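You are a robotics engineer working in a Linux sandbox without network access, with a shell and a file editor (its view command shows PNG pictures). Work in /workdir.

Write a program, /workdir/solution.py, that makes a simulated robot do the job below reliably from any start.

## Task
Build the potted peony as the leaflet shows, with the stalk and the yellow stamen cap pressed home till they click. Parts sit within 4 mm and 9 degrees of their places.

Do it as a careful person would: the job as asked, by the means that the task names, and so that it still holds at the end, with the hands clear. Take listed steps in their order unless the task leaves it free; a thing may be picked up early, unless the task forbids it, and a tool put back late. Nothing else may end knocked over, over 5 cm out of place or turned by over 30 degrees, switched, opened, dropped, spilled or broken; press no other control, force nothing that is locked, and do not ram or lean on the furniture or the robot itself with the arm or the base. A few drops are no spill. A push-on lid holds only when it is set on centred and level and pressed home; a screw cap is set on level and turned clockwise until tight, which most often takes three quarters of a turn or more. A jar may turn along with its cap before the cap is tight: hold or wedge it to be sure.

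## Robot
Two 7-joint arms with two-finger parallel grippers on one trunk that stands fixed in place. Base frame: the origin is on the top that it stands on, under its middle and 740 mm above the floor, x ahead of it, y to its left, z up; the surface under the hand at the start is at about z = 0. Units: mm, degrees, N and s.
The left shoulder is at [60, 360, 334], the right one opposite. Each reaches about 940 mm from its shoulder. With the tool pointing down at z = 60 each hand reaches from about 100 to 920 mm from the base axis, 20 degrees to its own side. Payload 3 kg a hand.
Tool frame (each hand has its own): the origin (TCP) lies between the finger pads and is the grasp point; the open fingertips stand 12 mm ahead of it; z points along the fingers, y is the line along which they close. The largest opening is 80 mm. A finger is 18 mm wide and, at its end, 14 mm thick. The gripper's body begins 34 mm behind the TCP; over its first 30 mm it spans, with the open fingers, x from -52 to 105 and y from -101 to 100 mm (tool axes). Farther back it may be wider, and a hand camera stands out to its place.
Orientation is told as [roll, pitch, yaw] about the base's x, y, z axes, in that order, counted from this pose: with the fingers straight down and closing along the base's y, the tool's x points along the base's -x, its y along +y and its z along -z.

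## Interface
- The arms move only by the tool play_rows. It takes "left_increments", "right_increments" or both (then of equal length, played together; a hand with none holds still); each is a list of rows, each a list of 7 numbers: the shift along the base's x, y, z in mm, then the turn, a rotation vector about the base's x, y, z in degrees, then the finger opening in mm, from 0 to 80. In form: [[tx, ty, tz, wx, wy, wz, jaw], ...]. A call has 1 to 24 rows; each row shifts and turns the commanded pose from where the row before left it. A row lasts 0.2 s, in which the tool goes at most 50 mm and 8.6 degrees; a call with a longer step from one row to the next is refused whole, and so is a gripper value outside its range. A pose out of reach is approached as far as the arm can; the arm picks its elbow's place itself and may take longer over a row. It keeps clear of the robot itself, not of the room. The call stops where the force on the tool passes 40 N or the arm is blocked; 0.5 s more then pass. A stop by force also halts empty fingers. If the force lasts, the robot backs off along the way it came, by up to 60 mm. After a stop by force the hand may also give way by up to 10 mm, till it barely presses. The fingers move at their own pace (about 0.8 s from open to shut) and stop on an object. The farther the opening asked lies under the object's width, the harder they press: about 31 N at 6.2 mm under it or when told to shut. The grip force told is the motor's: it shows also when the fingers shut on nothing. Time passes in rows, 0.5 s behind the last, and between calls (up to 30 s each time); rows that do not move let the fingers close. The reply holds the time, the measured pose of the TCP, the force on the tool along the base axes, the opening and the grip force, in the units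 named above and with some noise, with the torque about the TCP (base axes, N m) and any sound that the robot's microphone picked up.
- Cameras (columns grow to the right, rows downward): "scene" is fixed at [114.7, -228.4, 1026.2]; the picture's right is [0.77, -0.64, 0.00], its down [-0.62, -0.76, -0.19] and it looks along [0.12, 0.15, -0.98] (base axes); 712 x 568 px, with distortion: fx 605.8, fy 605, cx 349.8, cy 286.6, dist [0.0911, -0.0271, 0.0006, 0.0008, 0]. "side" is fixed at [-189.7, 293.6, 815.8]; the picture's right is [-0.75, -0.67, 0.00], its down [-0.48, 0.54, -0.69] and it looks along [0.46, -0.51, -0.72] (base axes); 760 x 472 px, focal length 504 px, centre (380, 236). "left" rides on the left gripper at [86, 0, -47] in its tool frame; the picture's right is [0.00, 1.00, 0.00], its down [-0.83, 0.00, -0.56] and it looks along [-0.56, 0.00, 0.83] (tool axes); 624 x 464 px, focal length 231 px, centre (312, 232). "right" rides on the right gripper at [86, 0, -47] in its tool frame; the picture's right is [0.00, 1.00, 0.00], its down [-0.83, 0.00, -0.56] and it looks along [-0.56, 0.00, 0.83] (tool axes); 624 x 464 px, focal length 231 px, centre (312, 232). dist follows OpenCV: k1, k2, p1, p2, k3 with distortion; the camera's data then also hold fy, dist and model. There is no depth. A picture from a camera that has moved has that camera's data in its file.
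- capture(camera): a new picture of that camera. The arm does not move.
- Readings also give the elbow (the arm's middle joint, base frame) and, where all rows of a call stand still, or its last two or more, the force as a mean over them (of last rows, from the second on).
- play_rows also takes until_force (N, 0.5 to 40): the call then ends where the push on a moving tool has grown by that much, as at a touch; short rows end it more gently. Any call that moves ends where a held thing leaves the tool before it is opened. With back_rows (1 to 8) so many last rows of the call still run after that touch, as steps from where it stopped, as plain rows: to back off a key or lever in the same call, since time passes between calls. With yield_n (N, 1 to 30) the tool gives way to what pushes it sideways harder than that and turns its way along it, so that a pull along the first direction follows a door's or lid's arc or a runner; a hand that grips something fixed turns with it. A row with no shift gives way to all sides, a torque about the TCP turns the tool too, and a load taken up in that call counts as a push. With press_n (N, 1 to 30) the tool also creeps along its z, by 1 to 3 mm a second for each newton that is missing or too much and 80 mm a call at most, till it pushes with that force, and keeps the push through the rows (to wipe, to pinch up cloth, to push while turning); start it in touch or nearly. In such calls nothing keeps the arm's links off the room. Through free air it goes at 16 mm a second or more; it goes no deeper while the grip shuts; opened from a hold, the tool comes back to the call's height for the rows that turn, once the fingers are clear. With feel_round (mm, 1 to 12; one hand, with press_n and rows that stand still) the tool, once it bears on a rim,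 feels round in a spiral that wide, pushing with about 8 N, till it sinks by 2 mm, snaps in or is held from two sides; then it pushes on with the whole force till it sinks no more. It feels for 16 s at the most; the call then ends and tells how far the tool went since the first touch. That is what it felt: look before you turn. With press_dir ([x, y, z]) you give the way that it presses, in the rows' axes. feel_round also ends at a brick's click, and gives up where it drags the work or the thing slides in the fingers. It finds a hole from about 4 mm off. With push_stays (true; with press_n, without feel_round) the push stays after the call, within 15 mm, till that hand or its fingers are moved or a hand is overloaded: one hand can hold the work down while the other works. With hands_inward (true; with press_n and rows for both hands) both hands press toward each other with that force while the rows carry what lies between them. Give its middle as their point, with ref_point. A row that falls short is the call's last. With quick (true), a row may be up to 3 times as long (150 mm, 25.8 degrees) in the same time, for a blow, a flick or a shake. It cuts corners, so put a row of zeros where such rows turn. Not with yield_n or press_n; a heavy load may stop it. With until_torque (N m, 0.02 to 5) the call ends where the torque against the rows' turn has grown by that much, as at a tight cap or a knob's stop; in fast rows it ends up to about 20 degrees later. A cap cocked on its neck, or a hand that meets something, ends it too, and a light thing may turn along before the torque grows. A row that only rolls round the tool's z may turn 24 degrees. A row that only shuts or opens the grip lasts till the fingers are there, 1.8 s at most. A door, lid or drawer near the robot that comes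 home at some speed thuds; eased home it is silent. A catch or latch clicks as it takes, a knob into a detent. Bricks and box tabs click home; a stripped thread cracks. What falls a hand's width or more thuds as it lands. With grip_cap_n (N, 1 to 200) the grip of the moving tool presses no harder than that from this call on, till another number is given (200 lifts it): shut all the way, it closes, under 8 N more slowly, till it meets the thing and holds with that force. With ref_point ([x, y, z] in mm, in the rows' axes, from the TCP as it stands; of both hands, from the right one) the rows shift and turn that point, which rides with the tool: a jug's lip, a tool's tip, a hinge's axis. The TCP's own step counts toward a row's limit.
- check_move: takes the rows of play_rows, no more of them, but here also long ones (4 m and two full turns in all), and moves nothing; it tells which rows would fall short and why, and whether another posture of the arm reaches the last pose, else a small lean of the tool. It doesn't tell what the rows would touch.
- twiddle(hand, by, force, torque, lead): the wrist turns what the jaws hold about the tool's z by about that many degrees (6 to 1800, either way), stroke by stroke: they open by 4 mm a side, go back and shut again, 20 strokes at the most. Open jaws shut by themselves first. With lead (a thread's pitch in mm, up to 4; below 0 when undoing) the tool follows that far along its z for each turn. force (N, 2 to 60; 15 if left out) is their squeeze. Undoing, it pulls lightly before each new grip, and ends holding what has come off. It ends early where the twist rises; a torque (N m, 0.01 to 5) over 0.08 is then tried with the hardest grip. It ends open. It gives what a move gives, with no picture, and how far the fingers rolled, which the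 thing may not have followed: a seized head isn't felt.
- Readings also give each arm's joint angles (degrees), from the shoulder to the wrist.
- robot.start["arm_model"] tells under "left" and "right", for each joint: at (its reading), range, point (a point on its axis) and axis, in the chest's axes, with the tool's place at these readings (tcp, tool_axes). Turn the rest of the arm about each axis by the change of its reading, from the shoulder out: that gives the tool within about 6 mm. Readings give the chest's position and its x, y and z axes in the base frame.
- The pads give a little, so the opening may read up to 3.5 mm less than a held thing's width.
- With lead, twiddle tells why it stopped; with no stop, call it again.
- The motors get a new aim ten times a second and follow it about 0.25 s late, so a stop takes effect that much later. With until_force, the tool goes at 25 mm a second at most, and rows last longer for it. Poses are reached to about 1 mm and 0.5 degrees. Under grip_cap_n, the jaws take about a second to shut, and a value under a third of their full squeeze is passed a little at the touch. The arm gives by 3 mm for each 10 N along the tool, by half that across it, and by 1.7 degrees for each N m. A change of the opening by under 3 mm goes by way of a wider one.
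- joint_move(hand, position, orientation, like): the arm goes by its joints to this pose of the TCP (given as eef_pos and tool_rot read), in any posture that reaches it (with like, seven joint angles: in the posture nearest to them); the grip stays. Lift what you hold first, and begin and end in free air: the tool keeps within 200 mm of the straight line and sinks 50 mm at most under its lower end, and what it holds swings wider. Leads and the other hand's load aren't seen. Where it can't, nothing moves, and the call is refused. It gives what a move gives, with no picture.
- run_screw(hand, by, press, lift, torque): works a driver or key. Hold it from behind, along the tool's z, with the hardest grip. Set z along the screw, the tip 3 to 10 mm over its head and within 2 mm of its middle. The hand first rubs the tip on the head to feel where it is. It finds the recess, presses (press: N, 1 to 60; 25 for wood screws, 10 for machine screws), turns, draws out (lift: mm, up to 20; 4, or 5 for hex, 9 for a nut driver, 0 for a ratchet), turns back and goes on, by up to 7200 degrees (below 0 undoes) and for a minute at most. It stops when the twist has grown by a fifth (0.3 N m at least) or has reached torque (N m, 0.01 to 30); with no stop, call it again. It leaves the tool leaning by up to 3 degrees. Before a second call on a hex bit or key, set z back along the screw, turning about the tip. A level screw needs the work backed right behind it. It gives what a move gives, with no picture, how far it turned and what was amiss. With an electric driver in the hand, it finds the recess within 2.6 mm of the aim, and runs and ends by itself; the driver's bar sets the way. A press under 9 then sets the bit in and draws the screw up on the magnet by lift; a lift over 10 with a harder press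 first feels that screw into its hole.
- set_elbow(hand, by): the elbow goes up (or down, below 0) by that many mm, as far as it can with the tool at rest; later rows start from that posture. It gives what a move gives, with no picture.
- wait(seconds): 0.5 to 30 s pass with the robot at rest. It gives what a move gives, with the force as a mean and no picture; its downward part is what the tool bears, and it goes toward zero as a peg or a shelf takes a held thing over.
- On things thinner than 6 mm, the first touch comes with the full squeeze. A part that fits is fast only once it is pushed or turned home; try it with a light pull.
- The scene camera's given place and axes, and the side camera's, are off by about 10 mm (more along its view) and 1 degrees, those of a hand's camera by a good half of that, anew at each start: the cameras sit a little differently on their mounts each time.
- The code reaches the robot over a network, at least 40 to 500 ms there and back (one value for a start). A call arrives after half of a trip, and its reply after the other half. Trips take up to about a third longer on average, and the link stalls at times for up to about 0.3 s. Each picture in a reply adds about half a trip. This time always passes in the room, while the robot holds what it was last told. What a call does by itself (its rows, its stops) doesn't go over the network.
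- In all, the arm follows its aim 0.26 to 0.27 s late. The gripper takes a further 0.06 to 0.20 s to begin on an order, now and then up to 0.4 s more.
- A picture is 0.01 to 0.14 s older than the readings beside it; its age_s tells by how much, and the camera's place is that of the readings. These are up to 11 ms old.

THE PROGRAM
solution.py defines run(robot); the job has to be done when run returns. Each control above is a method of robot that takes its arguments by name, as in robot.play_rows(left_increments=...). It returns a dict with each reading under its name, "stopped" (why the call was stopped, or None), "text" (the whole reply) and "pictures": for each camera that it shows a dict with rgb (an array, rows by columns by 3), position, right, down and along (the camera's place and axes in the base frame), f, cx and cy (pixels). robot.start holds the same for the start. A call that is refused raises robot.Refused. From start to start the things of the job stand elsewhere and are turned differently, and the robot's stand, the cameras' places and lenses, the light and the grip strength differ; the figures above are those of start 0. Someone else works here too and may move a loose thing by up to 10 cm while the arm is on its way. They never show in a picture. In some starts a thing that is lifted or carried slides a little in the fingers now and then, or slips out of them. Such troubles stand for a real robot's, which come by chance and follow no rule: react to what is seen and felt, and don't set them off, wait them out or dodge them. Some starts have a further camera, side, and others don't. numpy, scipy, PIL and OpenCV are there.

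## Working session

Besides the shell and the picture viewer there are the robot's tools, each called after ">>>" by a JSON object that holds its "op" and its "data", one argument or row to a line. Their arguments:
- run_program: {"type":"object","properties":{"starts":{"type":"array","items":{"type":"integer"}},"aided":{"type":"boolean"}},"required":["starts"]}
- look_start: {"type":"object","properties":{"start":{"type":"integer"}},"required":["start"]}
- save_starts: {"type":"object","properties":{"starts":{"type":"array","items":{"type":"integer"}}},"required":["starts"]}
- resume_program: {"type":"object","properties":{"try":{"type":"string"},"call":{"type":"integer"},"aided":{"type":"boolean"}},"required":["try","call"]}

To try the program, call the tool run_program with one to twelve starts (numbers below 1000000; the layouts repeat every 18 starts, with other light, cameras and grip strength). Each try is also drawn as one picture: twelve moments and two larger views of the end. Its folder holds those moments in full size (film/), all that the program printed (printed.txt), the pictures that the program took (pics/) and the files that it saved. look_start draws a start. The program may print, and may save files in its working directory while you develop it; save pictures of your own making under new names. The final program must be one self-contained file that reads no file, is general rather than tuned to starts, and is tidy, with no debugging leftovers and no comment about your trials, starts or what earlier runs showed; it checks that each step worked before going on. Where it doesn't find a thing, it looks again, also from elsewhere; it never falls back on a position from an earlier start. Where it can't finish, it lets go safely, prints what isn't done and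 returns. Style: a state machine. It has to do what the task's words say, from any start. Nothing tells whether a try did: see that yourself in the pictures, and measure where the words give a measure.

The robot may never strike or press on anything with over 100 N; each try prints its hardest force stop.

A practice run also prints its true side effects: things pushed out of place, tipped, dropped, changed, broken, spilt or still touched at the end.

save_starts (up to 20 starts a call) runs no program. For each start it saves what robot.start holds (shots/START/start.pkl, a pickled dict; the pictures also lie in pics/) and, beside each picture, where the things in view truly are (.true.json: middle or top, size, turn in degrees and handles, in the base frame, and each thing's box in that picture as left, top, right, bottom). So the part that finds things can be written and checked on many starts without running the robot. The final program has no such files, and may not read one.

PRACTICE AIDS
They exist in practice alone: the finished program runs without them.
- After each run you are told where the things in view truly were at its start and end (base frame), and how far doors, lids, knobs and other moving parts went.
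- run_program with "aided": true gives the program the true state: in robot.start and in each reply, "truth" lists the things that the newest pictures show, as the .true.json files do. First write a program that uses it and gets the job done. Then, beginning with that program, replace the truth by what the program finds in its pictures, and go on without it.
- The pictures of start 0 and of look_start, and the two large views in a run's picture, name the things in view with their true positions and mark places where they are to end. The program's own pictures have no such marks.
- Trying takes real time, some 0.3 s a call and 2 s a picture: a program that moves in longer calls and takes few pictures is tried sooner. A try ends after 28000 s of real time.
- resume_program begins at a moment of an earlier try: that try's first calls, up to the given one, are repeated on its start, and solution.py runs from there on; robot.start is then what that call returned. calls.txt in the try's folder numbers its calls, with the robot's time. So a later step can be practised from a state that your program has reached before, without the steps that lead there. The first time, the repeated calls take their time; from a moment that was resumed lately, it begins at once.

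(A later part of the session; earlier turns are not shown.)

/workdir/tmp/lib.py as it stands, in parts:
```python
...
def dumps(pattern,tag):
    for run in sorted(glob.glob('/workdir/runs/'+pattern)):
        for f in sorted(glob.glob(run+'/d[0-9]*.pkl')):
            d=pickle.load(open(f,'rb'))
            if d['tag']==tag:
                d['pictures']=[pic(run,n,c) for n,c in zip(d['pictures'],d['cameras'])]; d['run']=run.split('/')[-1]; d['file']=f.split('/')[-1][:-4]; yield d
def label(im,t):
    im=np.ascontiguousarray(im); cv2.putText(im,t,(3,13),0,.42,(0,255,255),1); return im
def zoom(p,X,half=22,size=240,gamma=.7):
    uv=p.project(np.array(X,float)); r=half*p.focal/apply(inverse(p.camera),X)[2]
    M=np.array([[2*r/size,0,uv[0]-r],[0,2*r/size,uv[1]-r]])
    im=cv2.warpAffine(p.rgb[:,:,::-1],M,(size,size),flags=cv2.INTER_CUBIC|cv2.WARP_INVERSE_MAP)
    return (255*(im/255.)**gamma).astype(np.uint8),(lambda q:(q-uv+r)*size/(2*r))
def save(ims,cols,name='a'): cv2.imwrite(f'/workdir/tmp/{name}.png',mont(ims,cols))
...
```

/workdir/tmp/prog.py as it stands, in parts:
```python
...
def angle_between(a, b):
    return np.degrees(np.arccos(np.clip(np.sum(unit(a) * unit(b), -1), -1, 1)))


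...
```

>>> {"op": "run_program", "data": {
  "starts": [5,8,2,3,13,14,4],
  "aided": true
}}

```text
start 5: the program ran to its end; ended at 469 s after 235 calls; force stops 0; side effects: none; picture: runs/020_start5/film.png
truly, at the start (base frame, mm): weighted pot middle [446.0, -9.0, 41.0], turned -90.0 degrees; large leaf spray middle [431.0, 180.0, 18.0], turned -90.0 degrees; stem sleeve middle [298.0, -20.0, 21.0], turned -178.0 degrees; small leaf spray middle [211.0, 237.0, 18.0], turned 140.0 degrees; stem sleeve middle [344.0, 54.0, 21.0], turned -139.0 degrees; calyx middle [288.0, 38.0, 15.0], turned 103.0 degrees; large petal ring middle [435.0, -140.0, 24.0], turned -90.0 degrees; medium petal ring middle [287.0, -193.0, 24.0], turned -26.0 degrees; small petal ring middle [225.0, -63.0, 22.0], turned 124.0 degrees; flower stalk middle [482.0, -251.0, 113.0], turned -90.0 degrees; stamen cap middle [139.0, -42.0, 10.0], turned -72.0 degrees; leaflet middle [628.0, 10.0, 133.0], turned -90.0 degrees; folded teal t-shirt middle [450.0, 415.0, 31.0], turned -89.0 degrees; folded teal t-shirt middle [460.0, 420.0, 10.0], turned -91.0 degrees; teal t-shirt middle [493.0, -472.0, 26.0]; shirt basket middle [495.0, -480.0, 30.0], turned -90.0 degrees
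truly, at the end (base frame, mm): weighted pot middle [446.0, -9.0, 41.0], turned -90.0 degrees; large leaf spray middle [431.0, 180.0, 18.0], turned -90.0 degrees; stem sleeve middle [298.0, -20.0, 21.0], turned -178.0 degrees; small leaf spray middle [211.0, 237.0, 18.0], turned 140.0 degrees; stem sleeve middle [344.0, 54.0, 21.0], turned -139.0 degrees; calyx middle [288.0, 38.0, 15.0], turned 103.0 degrees; large petal ring middle [510.0, 30.0, 50.0], turned 136.0 degrees; medium petal ring middle [511.0, -63.0, 25.0], turned -29.0 degrees; small petal ring middle [225.0, -63.0, 22.0], turned 124.0 degrees; flower stalk middle [482.0, -251.0, 113.0], turned -90.0 degrees; stamen cap middle [139.0, -42.0, 10.0], turned -72.0 degrees; peony board middle [365.0, 0.0, 18.0], turned -90.0 degrees; teal t-shirt middle [493.0, -472.0, 26.0]; shirt basket middle [495.0, -480.0, 30.0], turned -90.0 degrees; leaflet middle [629.0, 10.0, 133.0], turned -90.0 degrees
73.9 c139] STOPPED play_rows stopped in row 5 (left hand): the held thing left the tool; the comman [([295.4, 150.0, 53.8], 0.0)] None
[277.5 c141] now overturned
[277.5 c141] find ['large petal ring'] left s3 cpu 67
[293.5 c150]   fit [28, 29] [0.73 0.21] [69. 69.] [-41. -37. -18. -32.] [291.  140.2  15.5] z[-0.023  0.456  0.89 ]
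[293.5 c150]   fit [28, 29] [0.95 0.95] [57. 57.] [93. 92. 93. 93.] [294.8 149.7  39.9] z[-0.005  0.008 -1.   ]
[293.5 c150] pick ['large petal ring'] left s4 cpu 72
[293.5 c150]   options 0 left
[306.1 c153]   options 0 right
[306.1 c153]   options 0 left
[306.1 c153]   options 0 right
[315.0 c158]   still at [0.56] [117] [0. 0. 0.]
[323.8 c163]   shut 12.90 14.30 [ 0.86 -0.6   2.25] 0.56
[326.8 c165] deliver ['large petal ring'] left s5 cpu 73
[326.8 c165] hand_over ['large petal ring'] left s6 cpu 73
[330.9 c166] STOPPED joint_move stopped (left hand): the held thing left the tool; the commanded pose  [([483.4, 80.9, 188.0], 0.2)] None
large petal ring the left arm was stopped on its way: stopped (left hand): the held thing left the tool; the commanded pose is now the measured one
[330.9 c166] recover ['large petal ring'] left s7 cpu 74
[332.2 c167] find ['medium petal ring'] left s8 cpu 74
[353.7 c178]   fit [31, 32] [1.07 1.12] [69. 69.] [144. 144. 145. 142.] [ 287.8 -192.4    7.6] z[ 0.012 -0.023  1.   ]
[353.7 c178]   fit [31, 32] [1.01 0.38] [57. 57.] [31. 29. 26. 31.] [ 288.6 -191.5   26.1] z[ 0.151 -0.076 -0.986]
[353.7 c178] pick ['medium petal ring'] right s9 cpu 80
[353.7 c178]   options 0 right
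[370.1 c182]   options 0 left
[370.1 c182]   options 0 right
[370.1 c182]   options 0 left
[378.4 c187]   still at [0.7] [189] [0. 0. 0.]
[387.1 c192]   shut 13.20 11 [-0.45 -0.15  0.2 ] 26.00
[405.9 c202]   fit [34, 35] [0.95 1.01] [57. 57.] [102. 102. 102. 102.] [401.6  -5.  396. ] z[ 0.357 -0.928  0.106]
[411.3 c204] refused left [  -0.  -12.    5.  150.   63.  140. -113.] [  37.   25.  -15.  149.  127.  151. -179.]
[411.3 c205] refused left [  -0.  -12.    5.  150.   63.  140. -113.] [  18.    6.   -5.  149.   95.  146. -146.]
[447.8 c225] touch depth 1.64 [-0.6, -0.1, 0.8] 120.00
[451.7 c228] shut on foot 13.50 0.50 [1.1, 1.3, 0.4]
[453.1 c229] heard thud
[453.1 c229] STOPPED play_rows stopped in row 1 (left hand): the held thing left the tool; the comman [([396.9, 5.9, 395.2], 0.0)] None
[456.9 c231] holds 0.00
probe medium petal ring it is not in the fingers, which read 0.0 mm
[468.6 c235] cpu 85.33 pictures 37 MB 305

start 8: the program ran to its end; ended at 380 s after 190 calls; force stops 0; side effects: peony leaves small is still touched; picture: runs/020_start8/film.png
truly, at the start (base frame, mm): weighted pot middle [377.0, -30.0, 41.0], turned -70.0 degrees; large leaf spray middle [431.0, 130.0, 18.0], turned -90.0 degrees; stem sleeve middle [178.0, 190.0, 13.0], turned 72.0 degrees; small leaf spray middle [139.0, 96.0, 10.0], turned 97.0 degrees; stem sleeve middle [471.0, 228.0, 21.0], turned -107.0 degrees; calyx middle [291.0, 80.0, 15.0], turned -94.0 degrees; large petal ring middle [435.0, -190.0, 24.0], turned -90.0 degrees; medium petal ring middle [300.0, -226.0, 24.0], turned -54.0 degrees; small petal ring middle [184.0, -23.0, 14.0], turned -86.0 degrees; flower stalk middle [482.0, -301.0, 113.0], turned -90.0 degrees; stamen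 cap middle [287.0, -339.0, 10.0], turned -135.0 degrees; folded teal t-shirt middle [450.0, 365.0, 31.0], turned -89.0 degrees; leaflet middle [632.0, -38.0, 133.0], turned -90.0 degrees; folded teal t-shirt middle [460.0, 369.0, 10.0], turned -91.0 degrees; teal t-shirt middle [493.0, -522.0, 26.0]
truly, at the end (base frame, mm): weighted pot middle [377.0, -30.0, 41.0], turned -70.0 degrees; large leaf spray middle [431.0, 130.0, 18.0], turned -90.0 degrees; stem sleeve middle [178.0, 190.0, 13.0], turned 72.0 degrees; small leaf spray middle [458.0, 60.0, 387.0], turned -2.0 degrees; stem sleeve middle [471.0, 228.0, 21.0], turned -107.0 degrees; calyx middle [291.0, 80.0, 15.0], turned -94.0 degrees; large petal ring middle [435.0, -190.0, 24.0], turned -90.0 degrees; medium petal ring middle [300.0, -226.0, 24.0], turned -54.0 degrees; small petal ring middle [184.0, -23.0, 14.0], turned -86.0 degrees; flower stalk middle [482.0, -301.0, 113.0], turned -90.0 degrees; stamen cap middle [287.0, -339.0, 10.0], turned -135.0 degrees; leaflet middle [632.0, -38.0, 133.0], turned -90.0 degrees; peony board middle [365.0, -50.0, 18.0], turned -90.0 degrees; teal t-shirt middle [493.0, -522.0, 26.0]; shirt basket middle [495.0, -530.0, 30.0], turned -90.0 degrees
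tions 0 right
[163.4 c78]   still at [0.67] [168] [1. 0. 0.]
[172.5 c84]   shut 24.20 25 [-1.03 -0.54 -0.6 ] 0.00
[177.6 c88] refused left [ 43.  12.  29. 145. 162. -29.  52.] [ 32.   0.  11. 147. 131.  25.  47.]
[193.7 c98]   fit [24, 25] [0.61 0.79] [56. 56.] [120. 120. 119. 120.] [450.5  -0.7 400.2] z[-0.007  0.999 -0.054]
[238.3 c119] touch depth 7.30 [0.5, -0.7, 0.1] 105.00
[241.7 c122] shut on foot 13.20 6.69 [2.6, -0.7, 2.5]
[246.5 c125] holds 13.20
[255.0 c129] refused right [  34.  -34.  -18.  146.  112.  -17. -129.] [ -67.   10.   46.  154.  155.  -28. -192.]
[269.6 c136] now overturned
[269.6 c136] find ['small leaf spray'] right s3 cpu 83
[280.2 c142]   fit [28, 29] [0.89 0.66] [72. 72.] [39. 43. 39. 39.] [ 274.3 -501.4    4.3] z[-0.272  0.089  0.958]
[280.2 c142]   fit [28, 29] [0.89 0.79] [56. 56.] [198. 198. 198. 198.] [ 270.6 -500.2   18.7] z[-0.019  0.009 -1.   ]
[280.2 c142] pick ['small leaf spray'] right s4 cpu 95
[280.2 c142]   options 0 right
[299.4 c145]   options 0 left
[299.4 c145]   options 0 right
[299.4 c145]   options 0 left
[309.3 c151]   still at [1.02] [152] [0. 0. 0.]
[318.4 c157]   shut 13.00 13.90 [ 0.04 -1.59  0.91] 1.21
[321.3 c159] deliver ['small leaf spray'] right s5 cpu 96
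[321.3 c159] hand_over ['small leaf spray'] right s6 cpu 96
[321.3 c160] refused right [ -68.   16.   43.  152.  148.  -21. -161.] [ -60.  -13.   45.  156.  158.  -27. -126.]
[345.1 c173]   fit [31, 32] [0.65 0.58] [72. 72.] [149. 134. 137. 136.] [450.6   0.4 398.1] z[ 0.022  0.999 -0.03 ]
[357.8 c177]   still at [0.75] [168] [ 1. -1.  0.]
[366.9 c183]   shut 24.10 25 [ 0.06 -0.04 -0.08] 91.71
[372.7 c187] deliver ['small leaf spray'] left s7 cpu 106
[372.7 c187] move_aside ['small leaf spray'] left s8 cpu 106
[380.0 c190]   options 0 left
small leaf spray no free way for the arm
[380.0 c190] recover ['small leaf spray'] left s9 cpu 106
[380.0 c190] deliver ['small leaf spray'] left s10 cpu 106
[380.0 c190] move_aside ['small leaf spray'] left s11 cpu 106
[380.0 c190]   options 0 left
small leaf spray no free way for the arm
[380.0 c190] recover ['small leaf spray'] left s12 cpu 106
[380.0 c190] deliver ['small leaf spray'] left s13 cpu 106
[380.0 c190] move_aside ['small leaf spray'] left s14 cpu 106
[380.0 c190]   options 0 left
small leaf spray no free way for the arm
[380.0 c190] recover ['small leaf spray'] left s15 cpu 106
[380.0 c190]   options 0 left
probe small leaf spray no free way for the arm
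[380.0 c190] cpu 104.63 pictures 33 MB 326

start 2: the program ran to its end; ended at 385 s after 213 calls; force stops 0; side effects: peony leaves large is still touched; picture: runs/020_start2/film.png
truly, at the start (base frame, mm): weighted pot middle [345.0, 0.0, 41.0], turned -90.0 degrees; large leaf spray middle [431.0, 180.0, 18.0], turned -90.0 degrees; stem sleeve middle [333.0, -109.0, 21.0], turned 6.0 degrees; small leaf spray middle [287.0, 134.0, 18.0], turned 159.0 degrees; stem sleeve middle [135.0, 129.0, 13.0], turned 2.0 degrees; calyx middle [459.0, 57.0, 15.0], turned 58.0 degrees; large petal ring middle [435.0, -140.0, 24.0], turned -90.0 degrees; medium petal ring middle [204.0, -270.0, 18.0], turned -49.0 degrees; small petal ring middle [152.0, -104.0, 14.0], turned 88.0 degrees; flower stalk middle [482.0, -251.0, 113.0], turned -90.0 degrees; stamen cap middle [195.0, 137.0, 10.0], turned -98.0 degrees; teal t-shirt middle [493.0, -472.0, 26.0]; shirt basket middle [495.0, -480.0, 30.0], turned -90.0 degrees; leaflet middle [625.0, 0.0, 133.0], turned -90.0 degrees; folded teal t-shirt middle [450.0, 415.0, 31.0], turned -89.0 degrees; folded teal t-shirt middle [460.0, 420.0, 10.0], turned -91.0 degrees
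truly, at the end (base frame, mm): weighted pot middle [345.0, 0.0, 41.0], turned -90.0 degrees; large leaf spray middle [461.0, -40.0, 392.0], turned 2.0 degrees; stem sleeve middle [333.0, -109.0, 21.0], turned 6.0 degrees; small leaf spray middle [287.0, 134.0, 18.0], turned 159.0 degrees; stem sleeve middle [135.0, 129.0, 13.0], turned 2.0 degrees; calyx middle [459.0, 57.0, 15.0], turned 58.0 degrees; large petal ring middle [435.0, -140.0, 24.0], turned -90.0 degrees; medium petal ring middle [204.0, -270.0, 18.0], turned -49.0 degrees; small petal ring middle [264.0, 224.0, 21.0], turned -40.0 degrees; flower stalk middle [482.0, -251.0, 113.0], turned -90.0 degrees; stamen cap middle [195.0, 137.0, 10.0], turned -98.0 degrees; folded teal t-shirt middle [450.0, 415.0, 31.0], turned -89.0 degrees; leaflet middle [625.0, 0.0, 133.0], turned -90.0 degrees; folded teal t-shirt middle [460.0, 420.0, 10.0], turned -91.0 degrees; peony board middle [365.0, 0.0, 18.0], turned -90.0 degrees
ring'] right s2 cpu 60
[132.0 c75]   options 0 right
[140.4 c76]   options 0 left
[140.4 c76]   options 0 right
[140.4 c76]   options 0 left
[148.2 c81]   still at [0.61] [189] [0. 0. 0.]
[154.7 c85]   shut 54.60 53.50 [-0.5  -0.29 -0.  ] 0.00
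[173.1 c98]   fit [24, 25] [0.76 0.82] [57. 57.] [94. 87. 95. 94.] [449.4   1.8 399.4] z[-0.008 -1.     0.021]
[178.1 c100] refused left [-49.  13.  15. 143.  77. 107. -44.] [ -19.   26.   35.  146.  119.  128. -155.]
[193.3 c109] refused left [  32.  -57.   22.  160.  -95.   54. -170.] [  64.  -93.   12.  168. -154.   51. -174.]
[193.3 c110] refused left [  32.  -57.   22.  160.  -95.   54. -170.] [  48.  -75.   17.  164. -125.   53. -172.]
[196.0 c113] refused left [  51.  -74.   16.  164. -125.   55. -174.] [  64.  -93.   12.  168. -154.   51. -174.]
[219.7 c127] touch depth 4.40 [-0.6, -0.1, -0.1] -60.00
[222.9 c130] shut on foot 13.10 3.70 [0.1, 2.5, -0.6]
[227.2 c133] holds 12.80
[243.7 c142] now overturned
[243.7 c142] find ['small petal ring'] left s3 cpu 67
[251.1 c148]   fit [28, 29] [0.99 0.32] [69. 69.] [-32. -16.  12.  -0.] [310.1 231.3  19.7] z[-0.79  -0.298  0.535]
[251.1 c148]   fit [28, 29] [1.14 1.12] [57. 57.] [154. 154. 154. 153.] [294.  225.5  35. ] z[ 0.032 -0.02  -0.999]
[251.1 c148] pick ['small petal ring'] left s4 cpu 72
[251.1 c148]   options 0 left
[259.9 c150]   options 0 right
[259.9 c150]   options 0 left
[259.9 c150]   options 0 right
[267.9 c155]   still at [-0.02] [117] [ 1. -2.  0.]
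small petal ring it has moved
[267.9 c155] recover ['small petal ring'] left s5 cpu 73
[267.9 c155] find ['large leaf spray'] left s6 cpu 73
[277.7 c162]   fit [31, 32] [0.9  0.82] [72. 72.] [229. 229. 229. 229.] [430.1 195.1   7.4] z[-0.001 -0.007  1.   ]
[277.7 c162]   fit [31, 32] [0.77 0.95] [56. 56.] [45. 48. 42. 43.] [429.7 195.3  22.8] z[-0.105  0.191 -0.976]
[277.7 c162] pick ['large leaf spray'] left s7 cpu 87
[277.7 c162]   options 0 left
[298.1 c164]   options 0 right
[298.1 c164]   options 0 left
[298.1 c164]   options 0 right
[302.8 c168]   still at [0.78] [170] [-1.  0.  0.]
[311.1 c174]   shut 33.70 34 [-0.72 -0.31  1.4 ] 0.00
[330.1 c186]   fit [34, 35] [0.67 0.71] [56. 56.] [153. 153. 152. 153.] [449.6  -1.5 399.8] z[-0.004  1.     0.007]
[372.7 c205] touch depth 5.64 [-0.2, 1.3, 0.4] 30.00
[375.9 c208] shut on foot 13.40 4.64 [-3.3, -0.2, 0.2]
[380.2 c211] holds 13.40
[384.8 c213]   options 0 right
probe large leaf spray no free way for the arm
[384.8 c213] cpu 96.76 pictures 37 MB 338

start 3: the program ran to its end; ended at 678 s after 483 calls; force stops 0; side effects: none; picture: runs/020_start3/film.png
truly, at the start (base frame, mm): weighted pot middle [311.0, 105.0, 41.0], turned -172.0 degrees; large leaf spray middle [453.0, 312.0, 18.0], turned -173.0 degrees; stem sleeve middle [482.0, 166.0, 21.0], turned -20.0 degrees; small leaf spray middle [145.0, 196.0, 10.0], turned -132.0 degrees; stem sleeve middle [272.0, 194.0, 21.0], turned -108.0 degrees; calyx middle [323.0, 303.0, 15.0], turned -20.0 degrees; large petal ring middle [435.0, -40.0, 24.0], turned -90.0 degrees; medium petal ring middle [373.0, -171.0, 24.0], turned 55.0 degrees; small petal ring middle [251.0, -130.0, 22.0], turned -30.0 degrees; flower stalk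 middle [482.0, -151.0, 113.0], turned -90.0 degrees; stamen cap middle [555.0, -171.0, 10.0], turned 139.0 degrees; leaflet middle [625.0, 100.0, 133.0], turned -90.0 degrees; teal t-shirt middle [493.0, -372.0, 26.0]; shirt basket middle [495.0, -380.0, 30.0], turned -90.0 degrees; peony board middle [365.0, 100.0, 18.0], turned -90.0 degrees
truly, at the end (base frame, mm): weighted pot middle [311.0, 105.0, 41.0], turned -172.0 degrees; large leaf spray middle [453.0, 312.0, 18.0], turned -173.0 degrees; stem sleeve middle [482.0, 166.0, 21.0], turned -20.0 degrees; small leaf spray middle [145.0, 196.0, 10.0], turned -132.0 degrees; stem sleeve middle [272.0, 194.0, 21.0], turned -108.0 degrees; calyx middle [323.0, 303.0, 15.0], turned -20.0 degrees; large petal ring middle [435.0, -40.0, 24.0], turned -90.0 degrees; medium petal ring middle [373.0, -171.0, 24.0], turned 55.0 degrees; flower stalk middle [482.0, -151.0, 113.0], turned -90.0 degrees; stamen cap middle [555.0, -171.0, 10.0], turned 139.0 degrees; peony board middle [365.0, 100.0, 18.0], turned -90.0 degrees; leaflet middle [625.0, 100.0, 133.0], turned -90.0 degrees; folded teal t-shirt middle [450.0, 515.0, 31.0], turned -89.0 degrees; folded teal t-shirt middle [460.0, 519.0, 10.0], turned -91.0 degrees
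-1.  -21.   45.  166.  -68.  -24. -109.] [4.17 4.17] True
[492.1 c351] edge right [-14. -25.  60. 168. -37.  -1. -95.] [10.47 10.47] True
[498.8 c356] edge right [ -19.  -11.   60.  164.  -55.  -22. -138.] [10.86 10.86] True
[505.3 c361] edge right [  -8.   21.   60.  166.  -43.  -29. -178.] [13.33 13.33] True
[512.3 c366] edge right [ -15.  -32.   60.  162.  -82.  -17. -170.] [10.42 10.42] True
[519.4 c372] refused right [   5.  -26.   59.  164. -107.   50. -121.] [   4.  -26.   60.  166. -107.   50. -121.]
[519.4 c372] edge right [   4.  -26.   60.  164. -107.   50. -121.] [15.78  6.31] False
[526.0 c377] refused right [-14. -19.  59. 164. -53.   2. -53.] [-14. -19.  60. 166. -49.   2. -56.]
[526.0 c377] edge right [-14. -19.  60. 164. -49.   2. -56.] [16.92  6.03] False
[532.4 c382] edge right [-11. -18.  60. 162. -80. -19. -62.] [10.26 10.26] True
[538.9 c387] edge right [  -7.  -23.   60.  162.  -90.   -7. -100.] [12.64 12.64] True
[546.6 c392] edge right [  -7.  -34.   50.  164.  -72.   13. -185.] [9.76 9.76] True
[553.2 c397] edge right [   6.  -29.   60.  162.  -75.   57. -146.] [10.61 10.61] True
[561.9 c403] edge right [  8. -26.  41. 168. -48.  -3. -54.] [10.25 10.25] True
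[573.1 c411] edge right [  19.  -30.   52.  168. -109.  106. -125.] [9.65 9.65] True
[583.7 c418] edge right [   4.  -15.   22.  170.  -79.  -26. -146.] [12.47 12.47] True
[590.4 c423] edge right [  18.  -16.   32.  168.  -75.  -10. -101.] [9.03 9.03] True
[598.6 c429] edge right [  21.  -32.   41.  170. -103.   29. -169.] [7.46 7.46] True
[604.9 c434] edge right [   4.  -32.   48.  168. -129.   11. -149.] [12.93 12.93] True
[611.5 c439] edge right [   1.  -22.   25.  170. -160.  -22. -146.] [8.48 8.48] True
[621.3 c445] edge right [-20. -19.  17. 170. -93.  -8. -74.] [23.38 23.38] True
[629.8 c450] edge right [-12. -24.  19. 170. -57. -28.  58.] [18.87 18.87] True
[637.2 c455] edge right [ -21.  -34.   29.  170. -135.   12.   28.] [14.04 14.04] True
[644.0 c460] refused right [  2. -31.  39. 168. -44.  58.   3.] [  1. -31.  41. 170. -43.  58.   3.]
[644.0 c460] edge right [  1. -31.  41. 168. -43.  58.   3.] [15.79  4.75] False
[652.0 c465] edge right [ 10. -17.  55. 164. -88. 157. -39.] [6.13 6.13] True
[658.5 c470] edge right [ -2. -21.  60. 162. -86. 164.   3.] [11.2 11.2] True
[664.8 c475] edge right [ 14. -27.  36. 168. -68. 146.   4.] [4.26 4.26] True
[676.3 c482] edge right [ 16.  -6.  38. 170. -39. -23.  23.] [12.42 12.42] True
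[677.6 c483] cpu 9.61 pictures 0 MB 108

start 13: the program ran to its end; ended at 673 s after 473 calls; force stops 0; side effects: none; picture: runs/020_start13/film.png
truly, at the start (base frame, mm): weighted pot middle [433.0, -122.0, 41.0], turned -172.0 degrees; large leaf spray middle [431.0, 80.0, 18.0], turned -90.0 degrees; stem sleeve middle [100.0, 61.0, 13.0], turned -174.0 degrees; small leaf spray middle [296.0, 77.0, 18.0], turned 71.0 degrees; stem sleeve middle [545.0, -398.0, 13.0], turned -12.0 degrees; calyx middle [155.0, -151.0, 7.0], turned -18.0 degrees; large petal ring middle [151.0, -31.0, 16.0], turned 170.0 degrees; medium petal ring middle [379.0, -263.0, 24.0], turned -79.0 degrees; small petal ring middle [402.0, -360.0, 22.0], turned -84.0 degrees; flower stalk middle [482.0, -351.0, 113.0], turned -90.0 degrees; stamen cap middle [265.0, -242.0, 18.0], turned -121.0 degrees; leaflet middle [625.0, -100.0, 133.0], turned -90.0 degrees; teal t-shirt middle [493.0, -572.0, 26.0]; peony board middle [365.0, -100.0, 18.0], turned -90.0 degrees; shirt basket middle [495.0, -580.0, 30.0], turned -90.0 degrees
truly, at the end (base frame, mm): weighted pot middle [433.0, -122.0, 41.0], turned -172.0 degrees; large leaf spray middle [431.0, 80.0, 18.0], turned -90.0 degrees; stem sleeve middle [100.0, 61.0, 13.0], turned -174.0 degrees; small leaf spray middle [296.0, 77.0, 18.0], turned 71.0 degrees; stem sleeve middle [545.0, -398.0, 13.0], turned -12.0 degrees; calyx middle [155.0, -151.0, 7.0], turned -18.0 degrees; large petal ring middle [151.0, -31.0, 16.0], turned 170.0 degrees; medium petal ring middle [379.0, -263.0, 24.0], turned -79.0 degrees; small petal ring middle [402.0, -360.0, 22.0], turned -84.0 degrees; flower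 stalk middle [482.0, -351.0, 113.0], turned -90.0 degrees; stamen cap middle [265.0, -242.0, 18.0], turned -121.0 degrees; teal t-shirt middle [493.0, -572.0, 26.0]; shirt basket middle [495.0, -580.0, 30.0], turned -90.0 degrees; folded teal t-shirt middle [450.0, 315.0, 31.0], turned -89.0 degrees; folded teal t-shirt middle [460.0, 320.0, 10.0], turned -91.0 degrees
2. 168. -64.] [ 22.  10.   2. 147. -10. 169.  -5.]
[459.5 c329] edge right [ 22.   9.   2. 166.  -9. 171.   2.] [9.6 9.6] True
[466.2 c334] refused right [ 19. -16. -17. 154.  17. 146. -74.] [ 20. -16. -18. 156.  17. 146. -73.]
[466.2 c334] edge right [ 20. -16. -18. 154.  17. 146. -73.] [15.68  5.24] False
[479.6 c341] edge right [ 39. -21. -37. 170. -74. -23. -95.] [17.48 17.48] True
[487.0 c346] edge right [  41.  -28.  -27.  170. -140.  -23.  -79.] [22.7 22.7] True
[493.8 c351] edge right [  39.  -23.  -28.  170. -103.   20.  -29.] [4.62 4.62] True
[500.7 c356] edge right [  27.  -30.  -43.  166. -100.  -24.  -43.] [6.71 6.71] True
[508.1 c362] edge right [ 21. -33. -32. 170. -95.  -3. -29.] [3.05 3.05] True
[514.4 c367] edge right [ 38. -30. -54. 166. -79.  -7.   1.] [7.46 7.46] True
[523.0 c372] edge right [  59.  -35.  -42.  166. -107.   11. -120.] [7.25 7.25] True
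[529.4 c377] edge right [  59.  -22.  -53.  164. -110.  -14. -122.] [6.96 6.96] True
[537.2 c383] edge right [  65.  -24.  -60.  166.  -73.  -14. -153.] [6.22 6.22] True
[544.5 c388] edge right [ 85. -11. -60. 164. -79. -10. -93.] [10.06 10.06] True
[552.2 c393] edge right [  78.  -30.  -55.  168. -138.   25. -104.] [7.04 7.04] True
[558.8 c398] edge right [  56.  -33.  -30.  170. -129.   59.  -77.] [9.9 9.9] True
[565.6 c403] edge right [  70.  -34.  -60.  164.  -85.   16. -103.] [4.96 4.96] True
[572.5 c408] edge right [  78.  -16.  -54.  164. -109.   26.  -61.] [5.86 5.86] True
[579.2 c413] edge right [  46.  -17.  -41.  166. -121.  -20.  -72.] [13.18 13.18] True
[587.8 c419] edge right [  25.  -26.  -60.  166.  -73.   33. -144.] [6.44 6.44] True
[596.5 c425] edge right [ 40. -29. -57. 166. -72.  98. -70.] [10.1 10.1] True
[601.9 c430] refused right [ 45. -20. -52. 158. -44. 129. -90.] [ 49. -21. -56. 160. -44. 130. -88.]
[601.9 c430] edge right [ 49. -21. -56. 158. -44. 130. -88.] [21.74 12.25] False
[609.3 c435] edge right [ 69. -31. -60. 144.  11. 144. -35.] [5.36 5.36] True
[618.2 c441] edge right [  71.  -19.  -32.  166.   35.  136. -113.] [3.83 3.83] True
[628.0 c447] edge right [ 57. -29. -28. 168. 156.  11. -80.] [11.6 11.6] True
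[642.5 c454] edge right [ 44. -31. -60. 164. 132. -29. -40.] [7.66 7.66] True
[652.9 c460] edge right [ 33. -33. -25. 170. 145.  22. -36.] [17.98 17.98] True
[663.5 c466] edge right [ 47. -24. -24. 170. 153. -16.   8.] [8.95 8.95] True
[671.4 c472] edge right [ 23. -23. -35. 170. 133. -28.  31.] [9.05 9.05] True
[672.7 c473] cpu 9.44 pictures 0 MB 108

start 14: the program ran to its end; ended at 672 s after 548 calls; force stops 0; side effects: none; picture: runs/020_start14/film.png
truly, at the start (base frame, mm): weighted pot middle [294.0, 33.0, 41.0], turned -94.0 degrees; large leaf spray middle [431.0, 130.0, 18.0], turned -90.0 degrees; stem sleeve middle [257.0, 166.0, 21.0], turned 30.0 degrees; small leaf spray middle [139.0, 110.0, 10.0], turned -171.0 degrees; stem sleeve middle [383.0, 218.0, 21.0], turned -156.0 degrees; calyx middle [483.0, -37.0, 15.0], turned 158.0 degrees; large petal ring middle [435.0, -190.0, 24.0], turned -90.0 degrees; medium petal ring middle [275.0, -396.0, 16.0], turned -10.0 degrees; small petal ring middle [242.0, -214.0, 22.0], turned 39.0 degrees; flower stalk middle [482.0, -301.0, 113.0], turned -90.0 degrees; stamen cap middle [295.0, -64.0, 18.0], turned -55.0 degrees; folded teal t-shirt middle [450.0, 365.0, 31.0], turned -89.0 degrees; leaflet middle [625.0, -50.0, 133.0], turned -90.0 degrees; folded teal t-shirt middle [460.0, 369.0, 10.0], turned -91.0 degrees; peony board middle [365.0, -50.0, 18.0], turned -90.0 degrees; teal t-shirt middle [493.0, -522.0, 26.0]
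truly, at the end (base frame, mm): weighted pot middle [294.0, 33.0, 41.0], turned -94.0 degrees; large leaf spray middle [431.0, 130.0, 18.0], turned -90.0 degrees; stem sleeve middle [257.0, 166.0, 21.0], turned 30.0 degrees; small leaf spray middle [139.0, 110.0, 10.0], turned -171.0 degrees; stem sleeve middle [383.0, 218.0, 21.0], turned -156.0 degrees; calyx middle [483.0, -37.0, 15.0], turned 158.0 degrees; large petal ring middle [435.0, -190.0, 24.0], turned -90.0 degrees; medium petal ring middle [275.0, -396.0, 16.0], turned -10.0 degrees; small petal ring middle [242.0, -214.0, 22.0], turned 39.0 degrees; flower stalk middle [482.0, -301.0, 113.0], turned -90.0 degrees; stamen cap middle [295.0, -64.0, 18.0], turned -55.0 degrees; folded teal t-shirt middle [450.0, 365.0, 31.0], turned -89.0 degrees; peony board middle [365.0, -50.0, 18.0], turned -90.0 degrees; folded teal t-shirt middle [460.0, 369.0, 10.0], turned -91.0 degrees; teal t-shirt middle [493.0, -522.0, 26.0]
-78.  -12. -141.] [5.06 5.06] True
[528.1 c431] edge right [ 106.   -3.  -60.  162.  -94.  -24. -132.] [11.27 11.27] True
[533.8 c436] edge right [  86.  -34.  -47.  168.  -77.   18. -139.] [9.01 9.01] True
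[540.5 c441] edge right [  77.  -26.  -29.  170. -160.   -8. -199.] [24.24 24.24] True
[546.6 c446] edge right [  83.  -25.  -27.  170. -104.   51. -184.] [5.27 5.27] True
[552.6 c451] edge right [  85.  -20.  -42.  166.  -96.   63. -128.] [9.02 9.02] True
[558.9 c456] edge right [  64.  -30.  -57.  168. -141.   -5. -189.] [9.41 9.41] True
[565.0 c461] edge right [  78.  -27.  -55.  164.  -89.   -8. -196.] [8.38 8.38] True
[571.1 c466] edge right [  86.  -28.  -52.  168. -138.   -7. -197.] [7.7 7.7] True
[579.0 c472] edge right [  96.  -31.  -51.  168. -160.   -2.  -91.] [6.03 6.03] True
[586.6 c478] edge right [  91.  -21.  -35.  170.  -86.    9. -174.] [6.59 6.59] True
[592.0 c483] edge right [  83.  -27.  -56.  170.  -54.  -17. -196.] [18.86 18.86] True
[599.9 c488] edge right [ 90. -19. -60. 162. -93. -11. -59.] [11.59 11.59] True
[605.1 c493] edge right [ 98. -21. -60. 166. -70.  -1. -57.] [9.95 9.95] True
[611.5 c498] edge right [ 86. -15. -60. 166. -69. -20.  12.] [10.71 10.71] True
[619.3 c504] edge right [ 82. -24. -60. 170. -56.  13. -81.] [11.61 11.61] True
[625.9 c510] edge right [  75.  -32.  -60.  168.  -67.    8. -119.] [5.28 5.28] True
[629.0 c512] joints off right [  52.22  -29.45  -60.    150.    -84.32  -25.03 -122.3 ] [ 13.18 -14.75  -8.7   -3.9  -21.88  14.93  15.2 ]
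[632.1 c515] edge right [  52.  -29.  -60.  164.  -84.  -25. -122.] [5.73 5.73] True
[633.4 c516] joints off right [  52.22  -29.45  -60.    150.    -84.32  -25.03 -122.3 ] [ 13.28 -14.75  -8.7   -3.9  -21.98  15.23  15.1 ]
[639.0 c521] edge right [  54.  -22.  -60.  168. -154.  -28.  -71.] [4.95 4.95] True
[644.9 c526] edge right [  42.  -30.  -40.  168. -128.  -26.  -32.] [7.59 7.59] True
[651.0 c531] refused right [  62.  -32.  -56.  167. -134.    6.   58.] [  61.  -31.  -54.  168. -136.    4.   61.]
[651.0 c531] edge right [  61.  -31.  -54.  166. -136.    4.   61.] [15.31  4.41] False
[656.7 c536] edge right [  73.  -20.  -47.  164. -108.   15.  101.] [12.57 12.57] True
[663.2 c541] edge right [ 90. -18. -60. 164. -78.  18.  34.] [11.1 11.1] True
[670.5 c547] refused right [ 78.  -0. -52. 146.  -3. 122.  72.] [ 86.  -0. -60. 148.  -3. 122.  72.]
[670.5 c547] edge right [ 86.  -0. -60. 146.  -3. 122.  72.] [18.52  7.5 ] False
[671.7 c548] cpu 9.03 pictures 0 MB 108

start 4: the program ran to its end; ended at 677 s after 538 calls; force stops 0; side effects: none; picture: runs/020_start4/film.png
truly, at the start (base frame, mm): weighted pot middle [314.0, 43.0, 41.0], turned -54.0 degrees; large leaf spray middle [381.0, 230.0, 18.0], turned -90.0 degrees; stem sleeve middle [109.0, -12.0, 13.0], turned -145.0 degrees; small leaf spray middle [60.0, 201.0, 10.0], turned -119.0 degrees; stem sleeve middle [261.0, 196.0, 21.0], turned -99.0 degrees; calyx middle [188.0, 138.0, 15.0], turned -24.0 degrees; large petal ring middle [345.0, -155.0, 24.0], turned -174.0 degrees; medium petal ring middle [207.0, -163.0, 24.0], turned -35.0 degrees; small petal ring middle [176.0, 21.0, 22.0], turned 127.0 degrees; flower stalk middle [432.0, -201.0, 113.0], turned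 -90.0 degrees; stamen cap middle [346.0, -73.0, 18.0], turned -45.0 degrees; leaflet middle [575.0, 50.0, 133.0], turned -90.0 degrees; folded teal t-shirt middle [400.0, 465.0, 31.0], turned -89.0 degrees; folded teal t-shirt middle [410.0, 470.0, 10.0], turned -91.0 degrees; teal t-shirt middle [443.0, -422.0, 26.0]; shirt basket middle [445.0, -430.0, 30.0], turned -90.0 degrees
truly, at the end (base frame, mm): weighted pot middle [314.0, 43.0, 41.0], turned -54.0 degrees; large leaf spray middle [381.0, 230.0, 18.0], turned -90.0 degrees; stem sleeve middle [109.0, -12.0, 13.0], turned -145.0 degrees; small leaf spray middle [60.0, 201.0, 10.0], turned -119.0 degrees; stem sleeve middle [261.0, 196.0, 21.0], turned -99.0 degrees; calyx middle [188.0, 138.0, 15.0], turned -24.0 degrees; large petal ring middle [345.0, -155.0, 24.0], turned -174.0 degrees; medium petal ring middle [207.0, -163.0, 24.0], turned -35.0 degrees; small petal ring middle [176.0, 21.0, 22.0], turned 127.0 degrees; flower stalk middle [432.0, -201.0, 113.0], turned -90.0 degrees; stamen cap middle [346.0, -73.0, 18.0], turned -45.0 degrees; peony board middle [315.0, 50.0, 18.0], turned -90.0 degrees; leaflet middle [575.0, 50.0, 133.0], turned -90.0 degrees; folded teal t-shirt middle [400.0, 465.0, 31.0], turned -89.0 degrees; folded teal t-shirt middle [410.0, 470.0, 10.0], turned -91.0 degrees
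.  -23.  -65.] [13.22 13.22] True
[524.8 c411] edge right [ -1. -15.  34. 170. -96. -21. -26.] [9.72 9.72] True
[533.5 c417] edge right [  15.  -28.   39.  170.  -97.   17. -152.] [3.87 3.87] True
[540.1 c422] edge right [ -6. -21.  54. 164. -90.   1. -73.] [8.8 8.8] True
[545.5 c427] edge right [ -9. -26.  56. 164. -74. -22. -53.] [3.58 3.58] True
[550.9 c432] edge right [  5. -32.  54. 164. -57.  14. -56.] [13.4 13.4] True
[556.6 c437] edge right [ -8. -25.  60. 164. -60. -25. -54.] [6.77 6.77] True
[562.2 c442] edge right [-10. -29.  60. 162. -91.   8. -91.] [13.04 13.04] True
[569.6 c448] edge right [-21. -29.  34. 170. -39.  89. -35.] [16.43 16.43] True
[575.5 c453] edge right [-26. -25.  34. 168. -80.  54.  12.] [8.07 8.07] True
[581.0 c458] edge right [ -39.  -34.   60.  166. -110.   59.   -0.] [9.47 9.47] True
[587.4 c463] edge right [-32. -24.  32. 170. -48.   9. -40.] [9.38 9.38] True
[595.9 c469] edge right [-34. -22.  35. 168.  69. 119. -42.] [3.43 3.43] True
[601.3 c474] refused right [-44. -33.  54. 150.   7. 168.  -5.] [-45. -34.  55. 152.   6. 168.  -7.]
[601.3 c474] edge right [-45. -34.  55. 150.   6. 168.  -7.] [25.01 16.46] False
[602.5 c476] refused right [-44. -33.  54. 138.   8. 168.  -4.] [-41. -10.  60. 144. -49. 157. -18.]
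[608.4 c482] refused right [-37.  -9.  56. 160. -49. 158. -17.] [-41. -10.  60. 162. -49. 157. -18.]
[608.4 c482] edge right [-41. -10.  60. 160. -49. 157. -18.] [13.    4.93] False
[614.9 c487] edge right [-25. -26.  52. 146.  25. 131.  15.] [12.79 12.79] True
[621.1 c493] edge right [-14. -19.  60. 158.  49. 131. -14.] [7.15 7.15] True
[626.0 c498] refused right [-12. -14.  57. 140.  15. 157. -53.] [-15. -15.  60. 142.  14. 157. -55.]
[626.0 c498] edge right [-15. -15.  60. 140.  14. 157. -55.] [23.37 15.11] False
[634.7 c504] refused right [-15. -28.  59. 164. -49. -10. -99.] [ -15.  -29.   60.  166.  -46.  -11. -101.]
[634.7 c504] edge right [ -15.  -29.   60.  164.  -46.  -11. -101.] [20.25  9.4 ] False
[640.8 c509] edge right [-10.  -2.  60. 168. -39. -24. -44.] [8.38 8.38] True
[646.1 c514] edge right [  6. -22.  50. 166. -49.  -7. -66.] [12.26 12.26] True
[654.2 c520] edge right [  2.   3.  44. 160.  37. 107. -43.] [12.75 12.75] True
[659.8 c525] edge right [  2. -12.  60. 146.  12. 134. -35.] [4.87 4.87] True
[666.5 c531] edge right [  4.  -1.  60. 154. -34. 141.  13.] [7.42 7.42] True
[675.7 c537] edge right [ -7. -33.  60. 164. -58. -10. -70.] [8.36 8.36] True
[676.8 c538] cpu 11.32 pictures 0 MB 108
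```

```bash
cd /workdir; grep -v "options 0\|spot" runs/020_start5/printed.txt | sed -n '/\[1[5-9][0-9]\./,/\[277/p' | cut -c1-170 | head -24; cat > tmp/t55.py <<'E'
exec(open('/workdir/tmp/lib.py').read())
ims=[]
for d in dumps('020_*','under'):
    for p in d['pictures']:
        ims.append(label(zoom(p,d['found'][:3,3],30,300,.75)[0],d['name'][:12]+' %d'%angle_between(p.eye-d['found'][:3,3],-d['found'][:3,2])))
save(ims,4)
E
python3 tmp/t55.py
```

```text
[166.2 c80]   still at [0.44] [189] [-1. -1.  0.]
[176.0 c86]   shut 13.60 11 [0.8  0.67 0.7 ] 31.00
[199.5 c99]   fit [24, 25] [0.82 0.85] [57. 57.] [62. 65. 62. 62.] [448.6  -3.6 394.4] z[-0.025 -1.    -0.01 ]
[199.5 c100] refused left [-26.  16.  40. 116.  77. 101. -87.] [ -12.    8.    8.  168.  101.  152. -121.]
[199.5 c101] refused left [-26.  16.  40. 116.  77. 101. -87.] [ -19.   12.   24.  142.   89.  127. -104.]
[206.1 c104] refused left [ -19.   12.   24.  142.   89.  127. -104.] [ -12.    8.    8.  168.  101.  152. -121.]
[251.5 c127] touch depth 0.84 [-0.6, 0.6, -0.3] -120.00
[255.5 c130] shut on foot 13.20 -0.07 [-3.2, 0.0, -0.3]
[261.0 c133] holds 12.50
[273.9 c139] STOPPED play_rows stopped in row 5 (left hand): the held thing left the tool; the comman [([295.4, 150.0, 53.8], 0.0)] None
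[277.5 c141] now overturned
```

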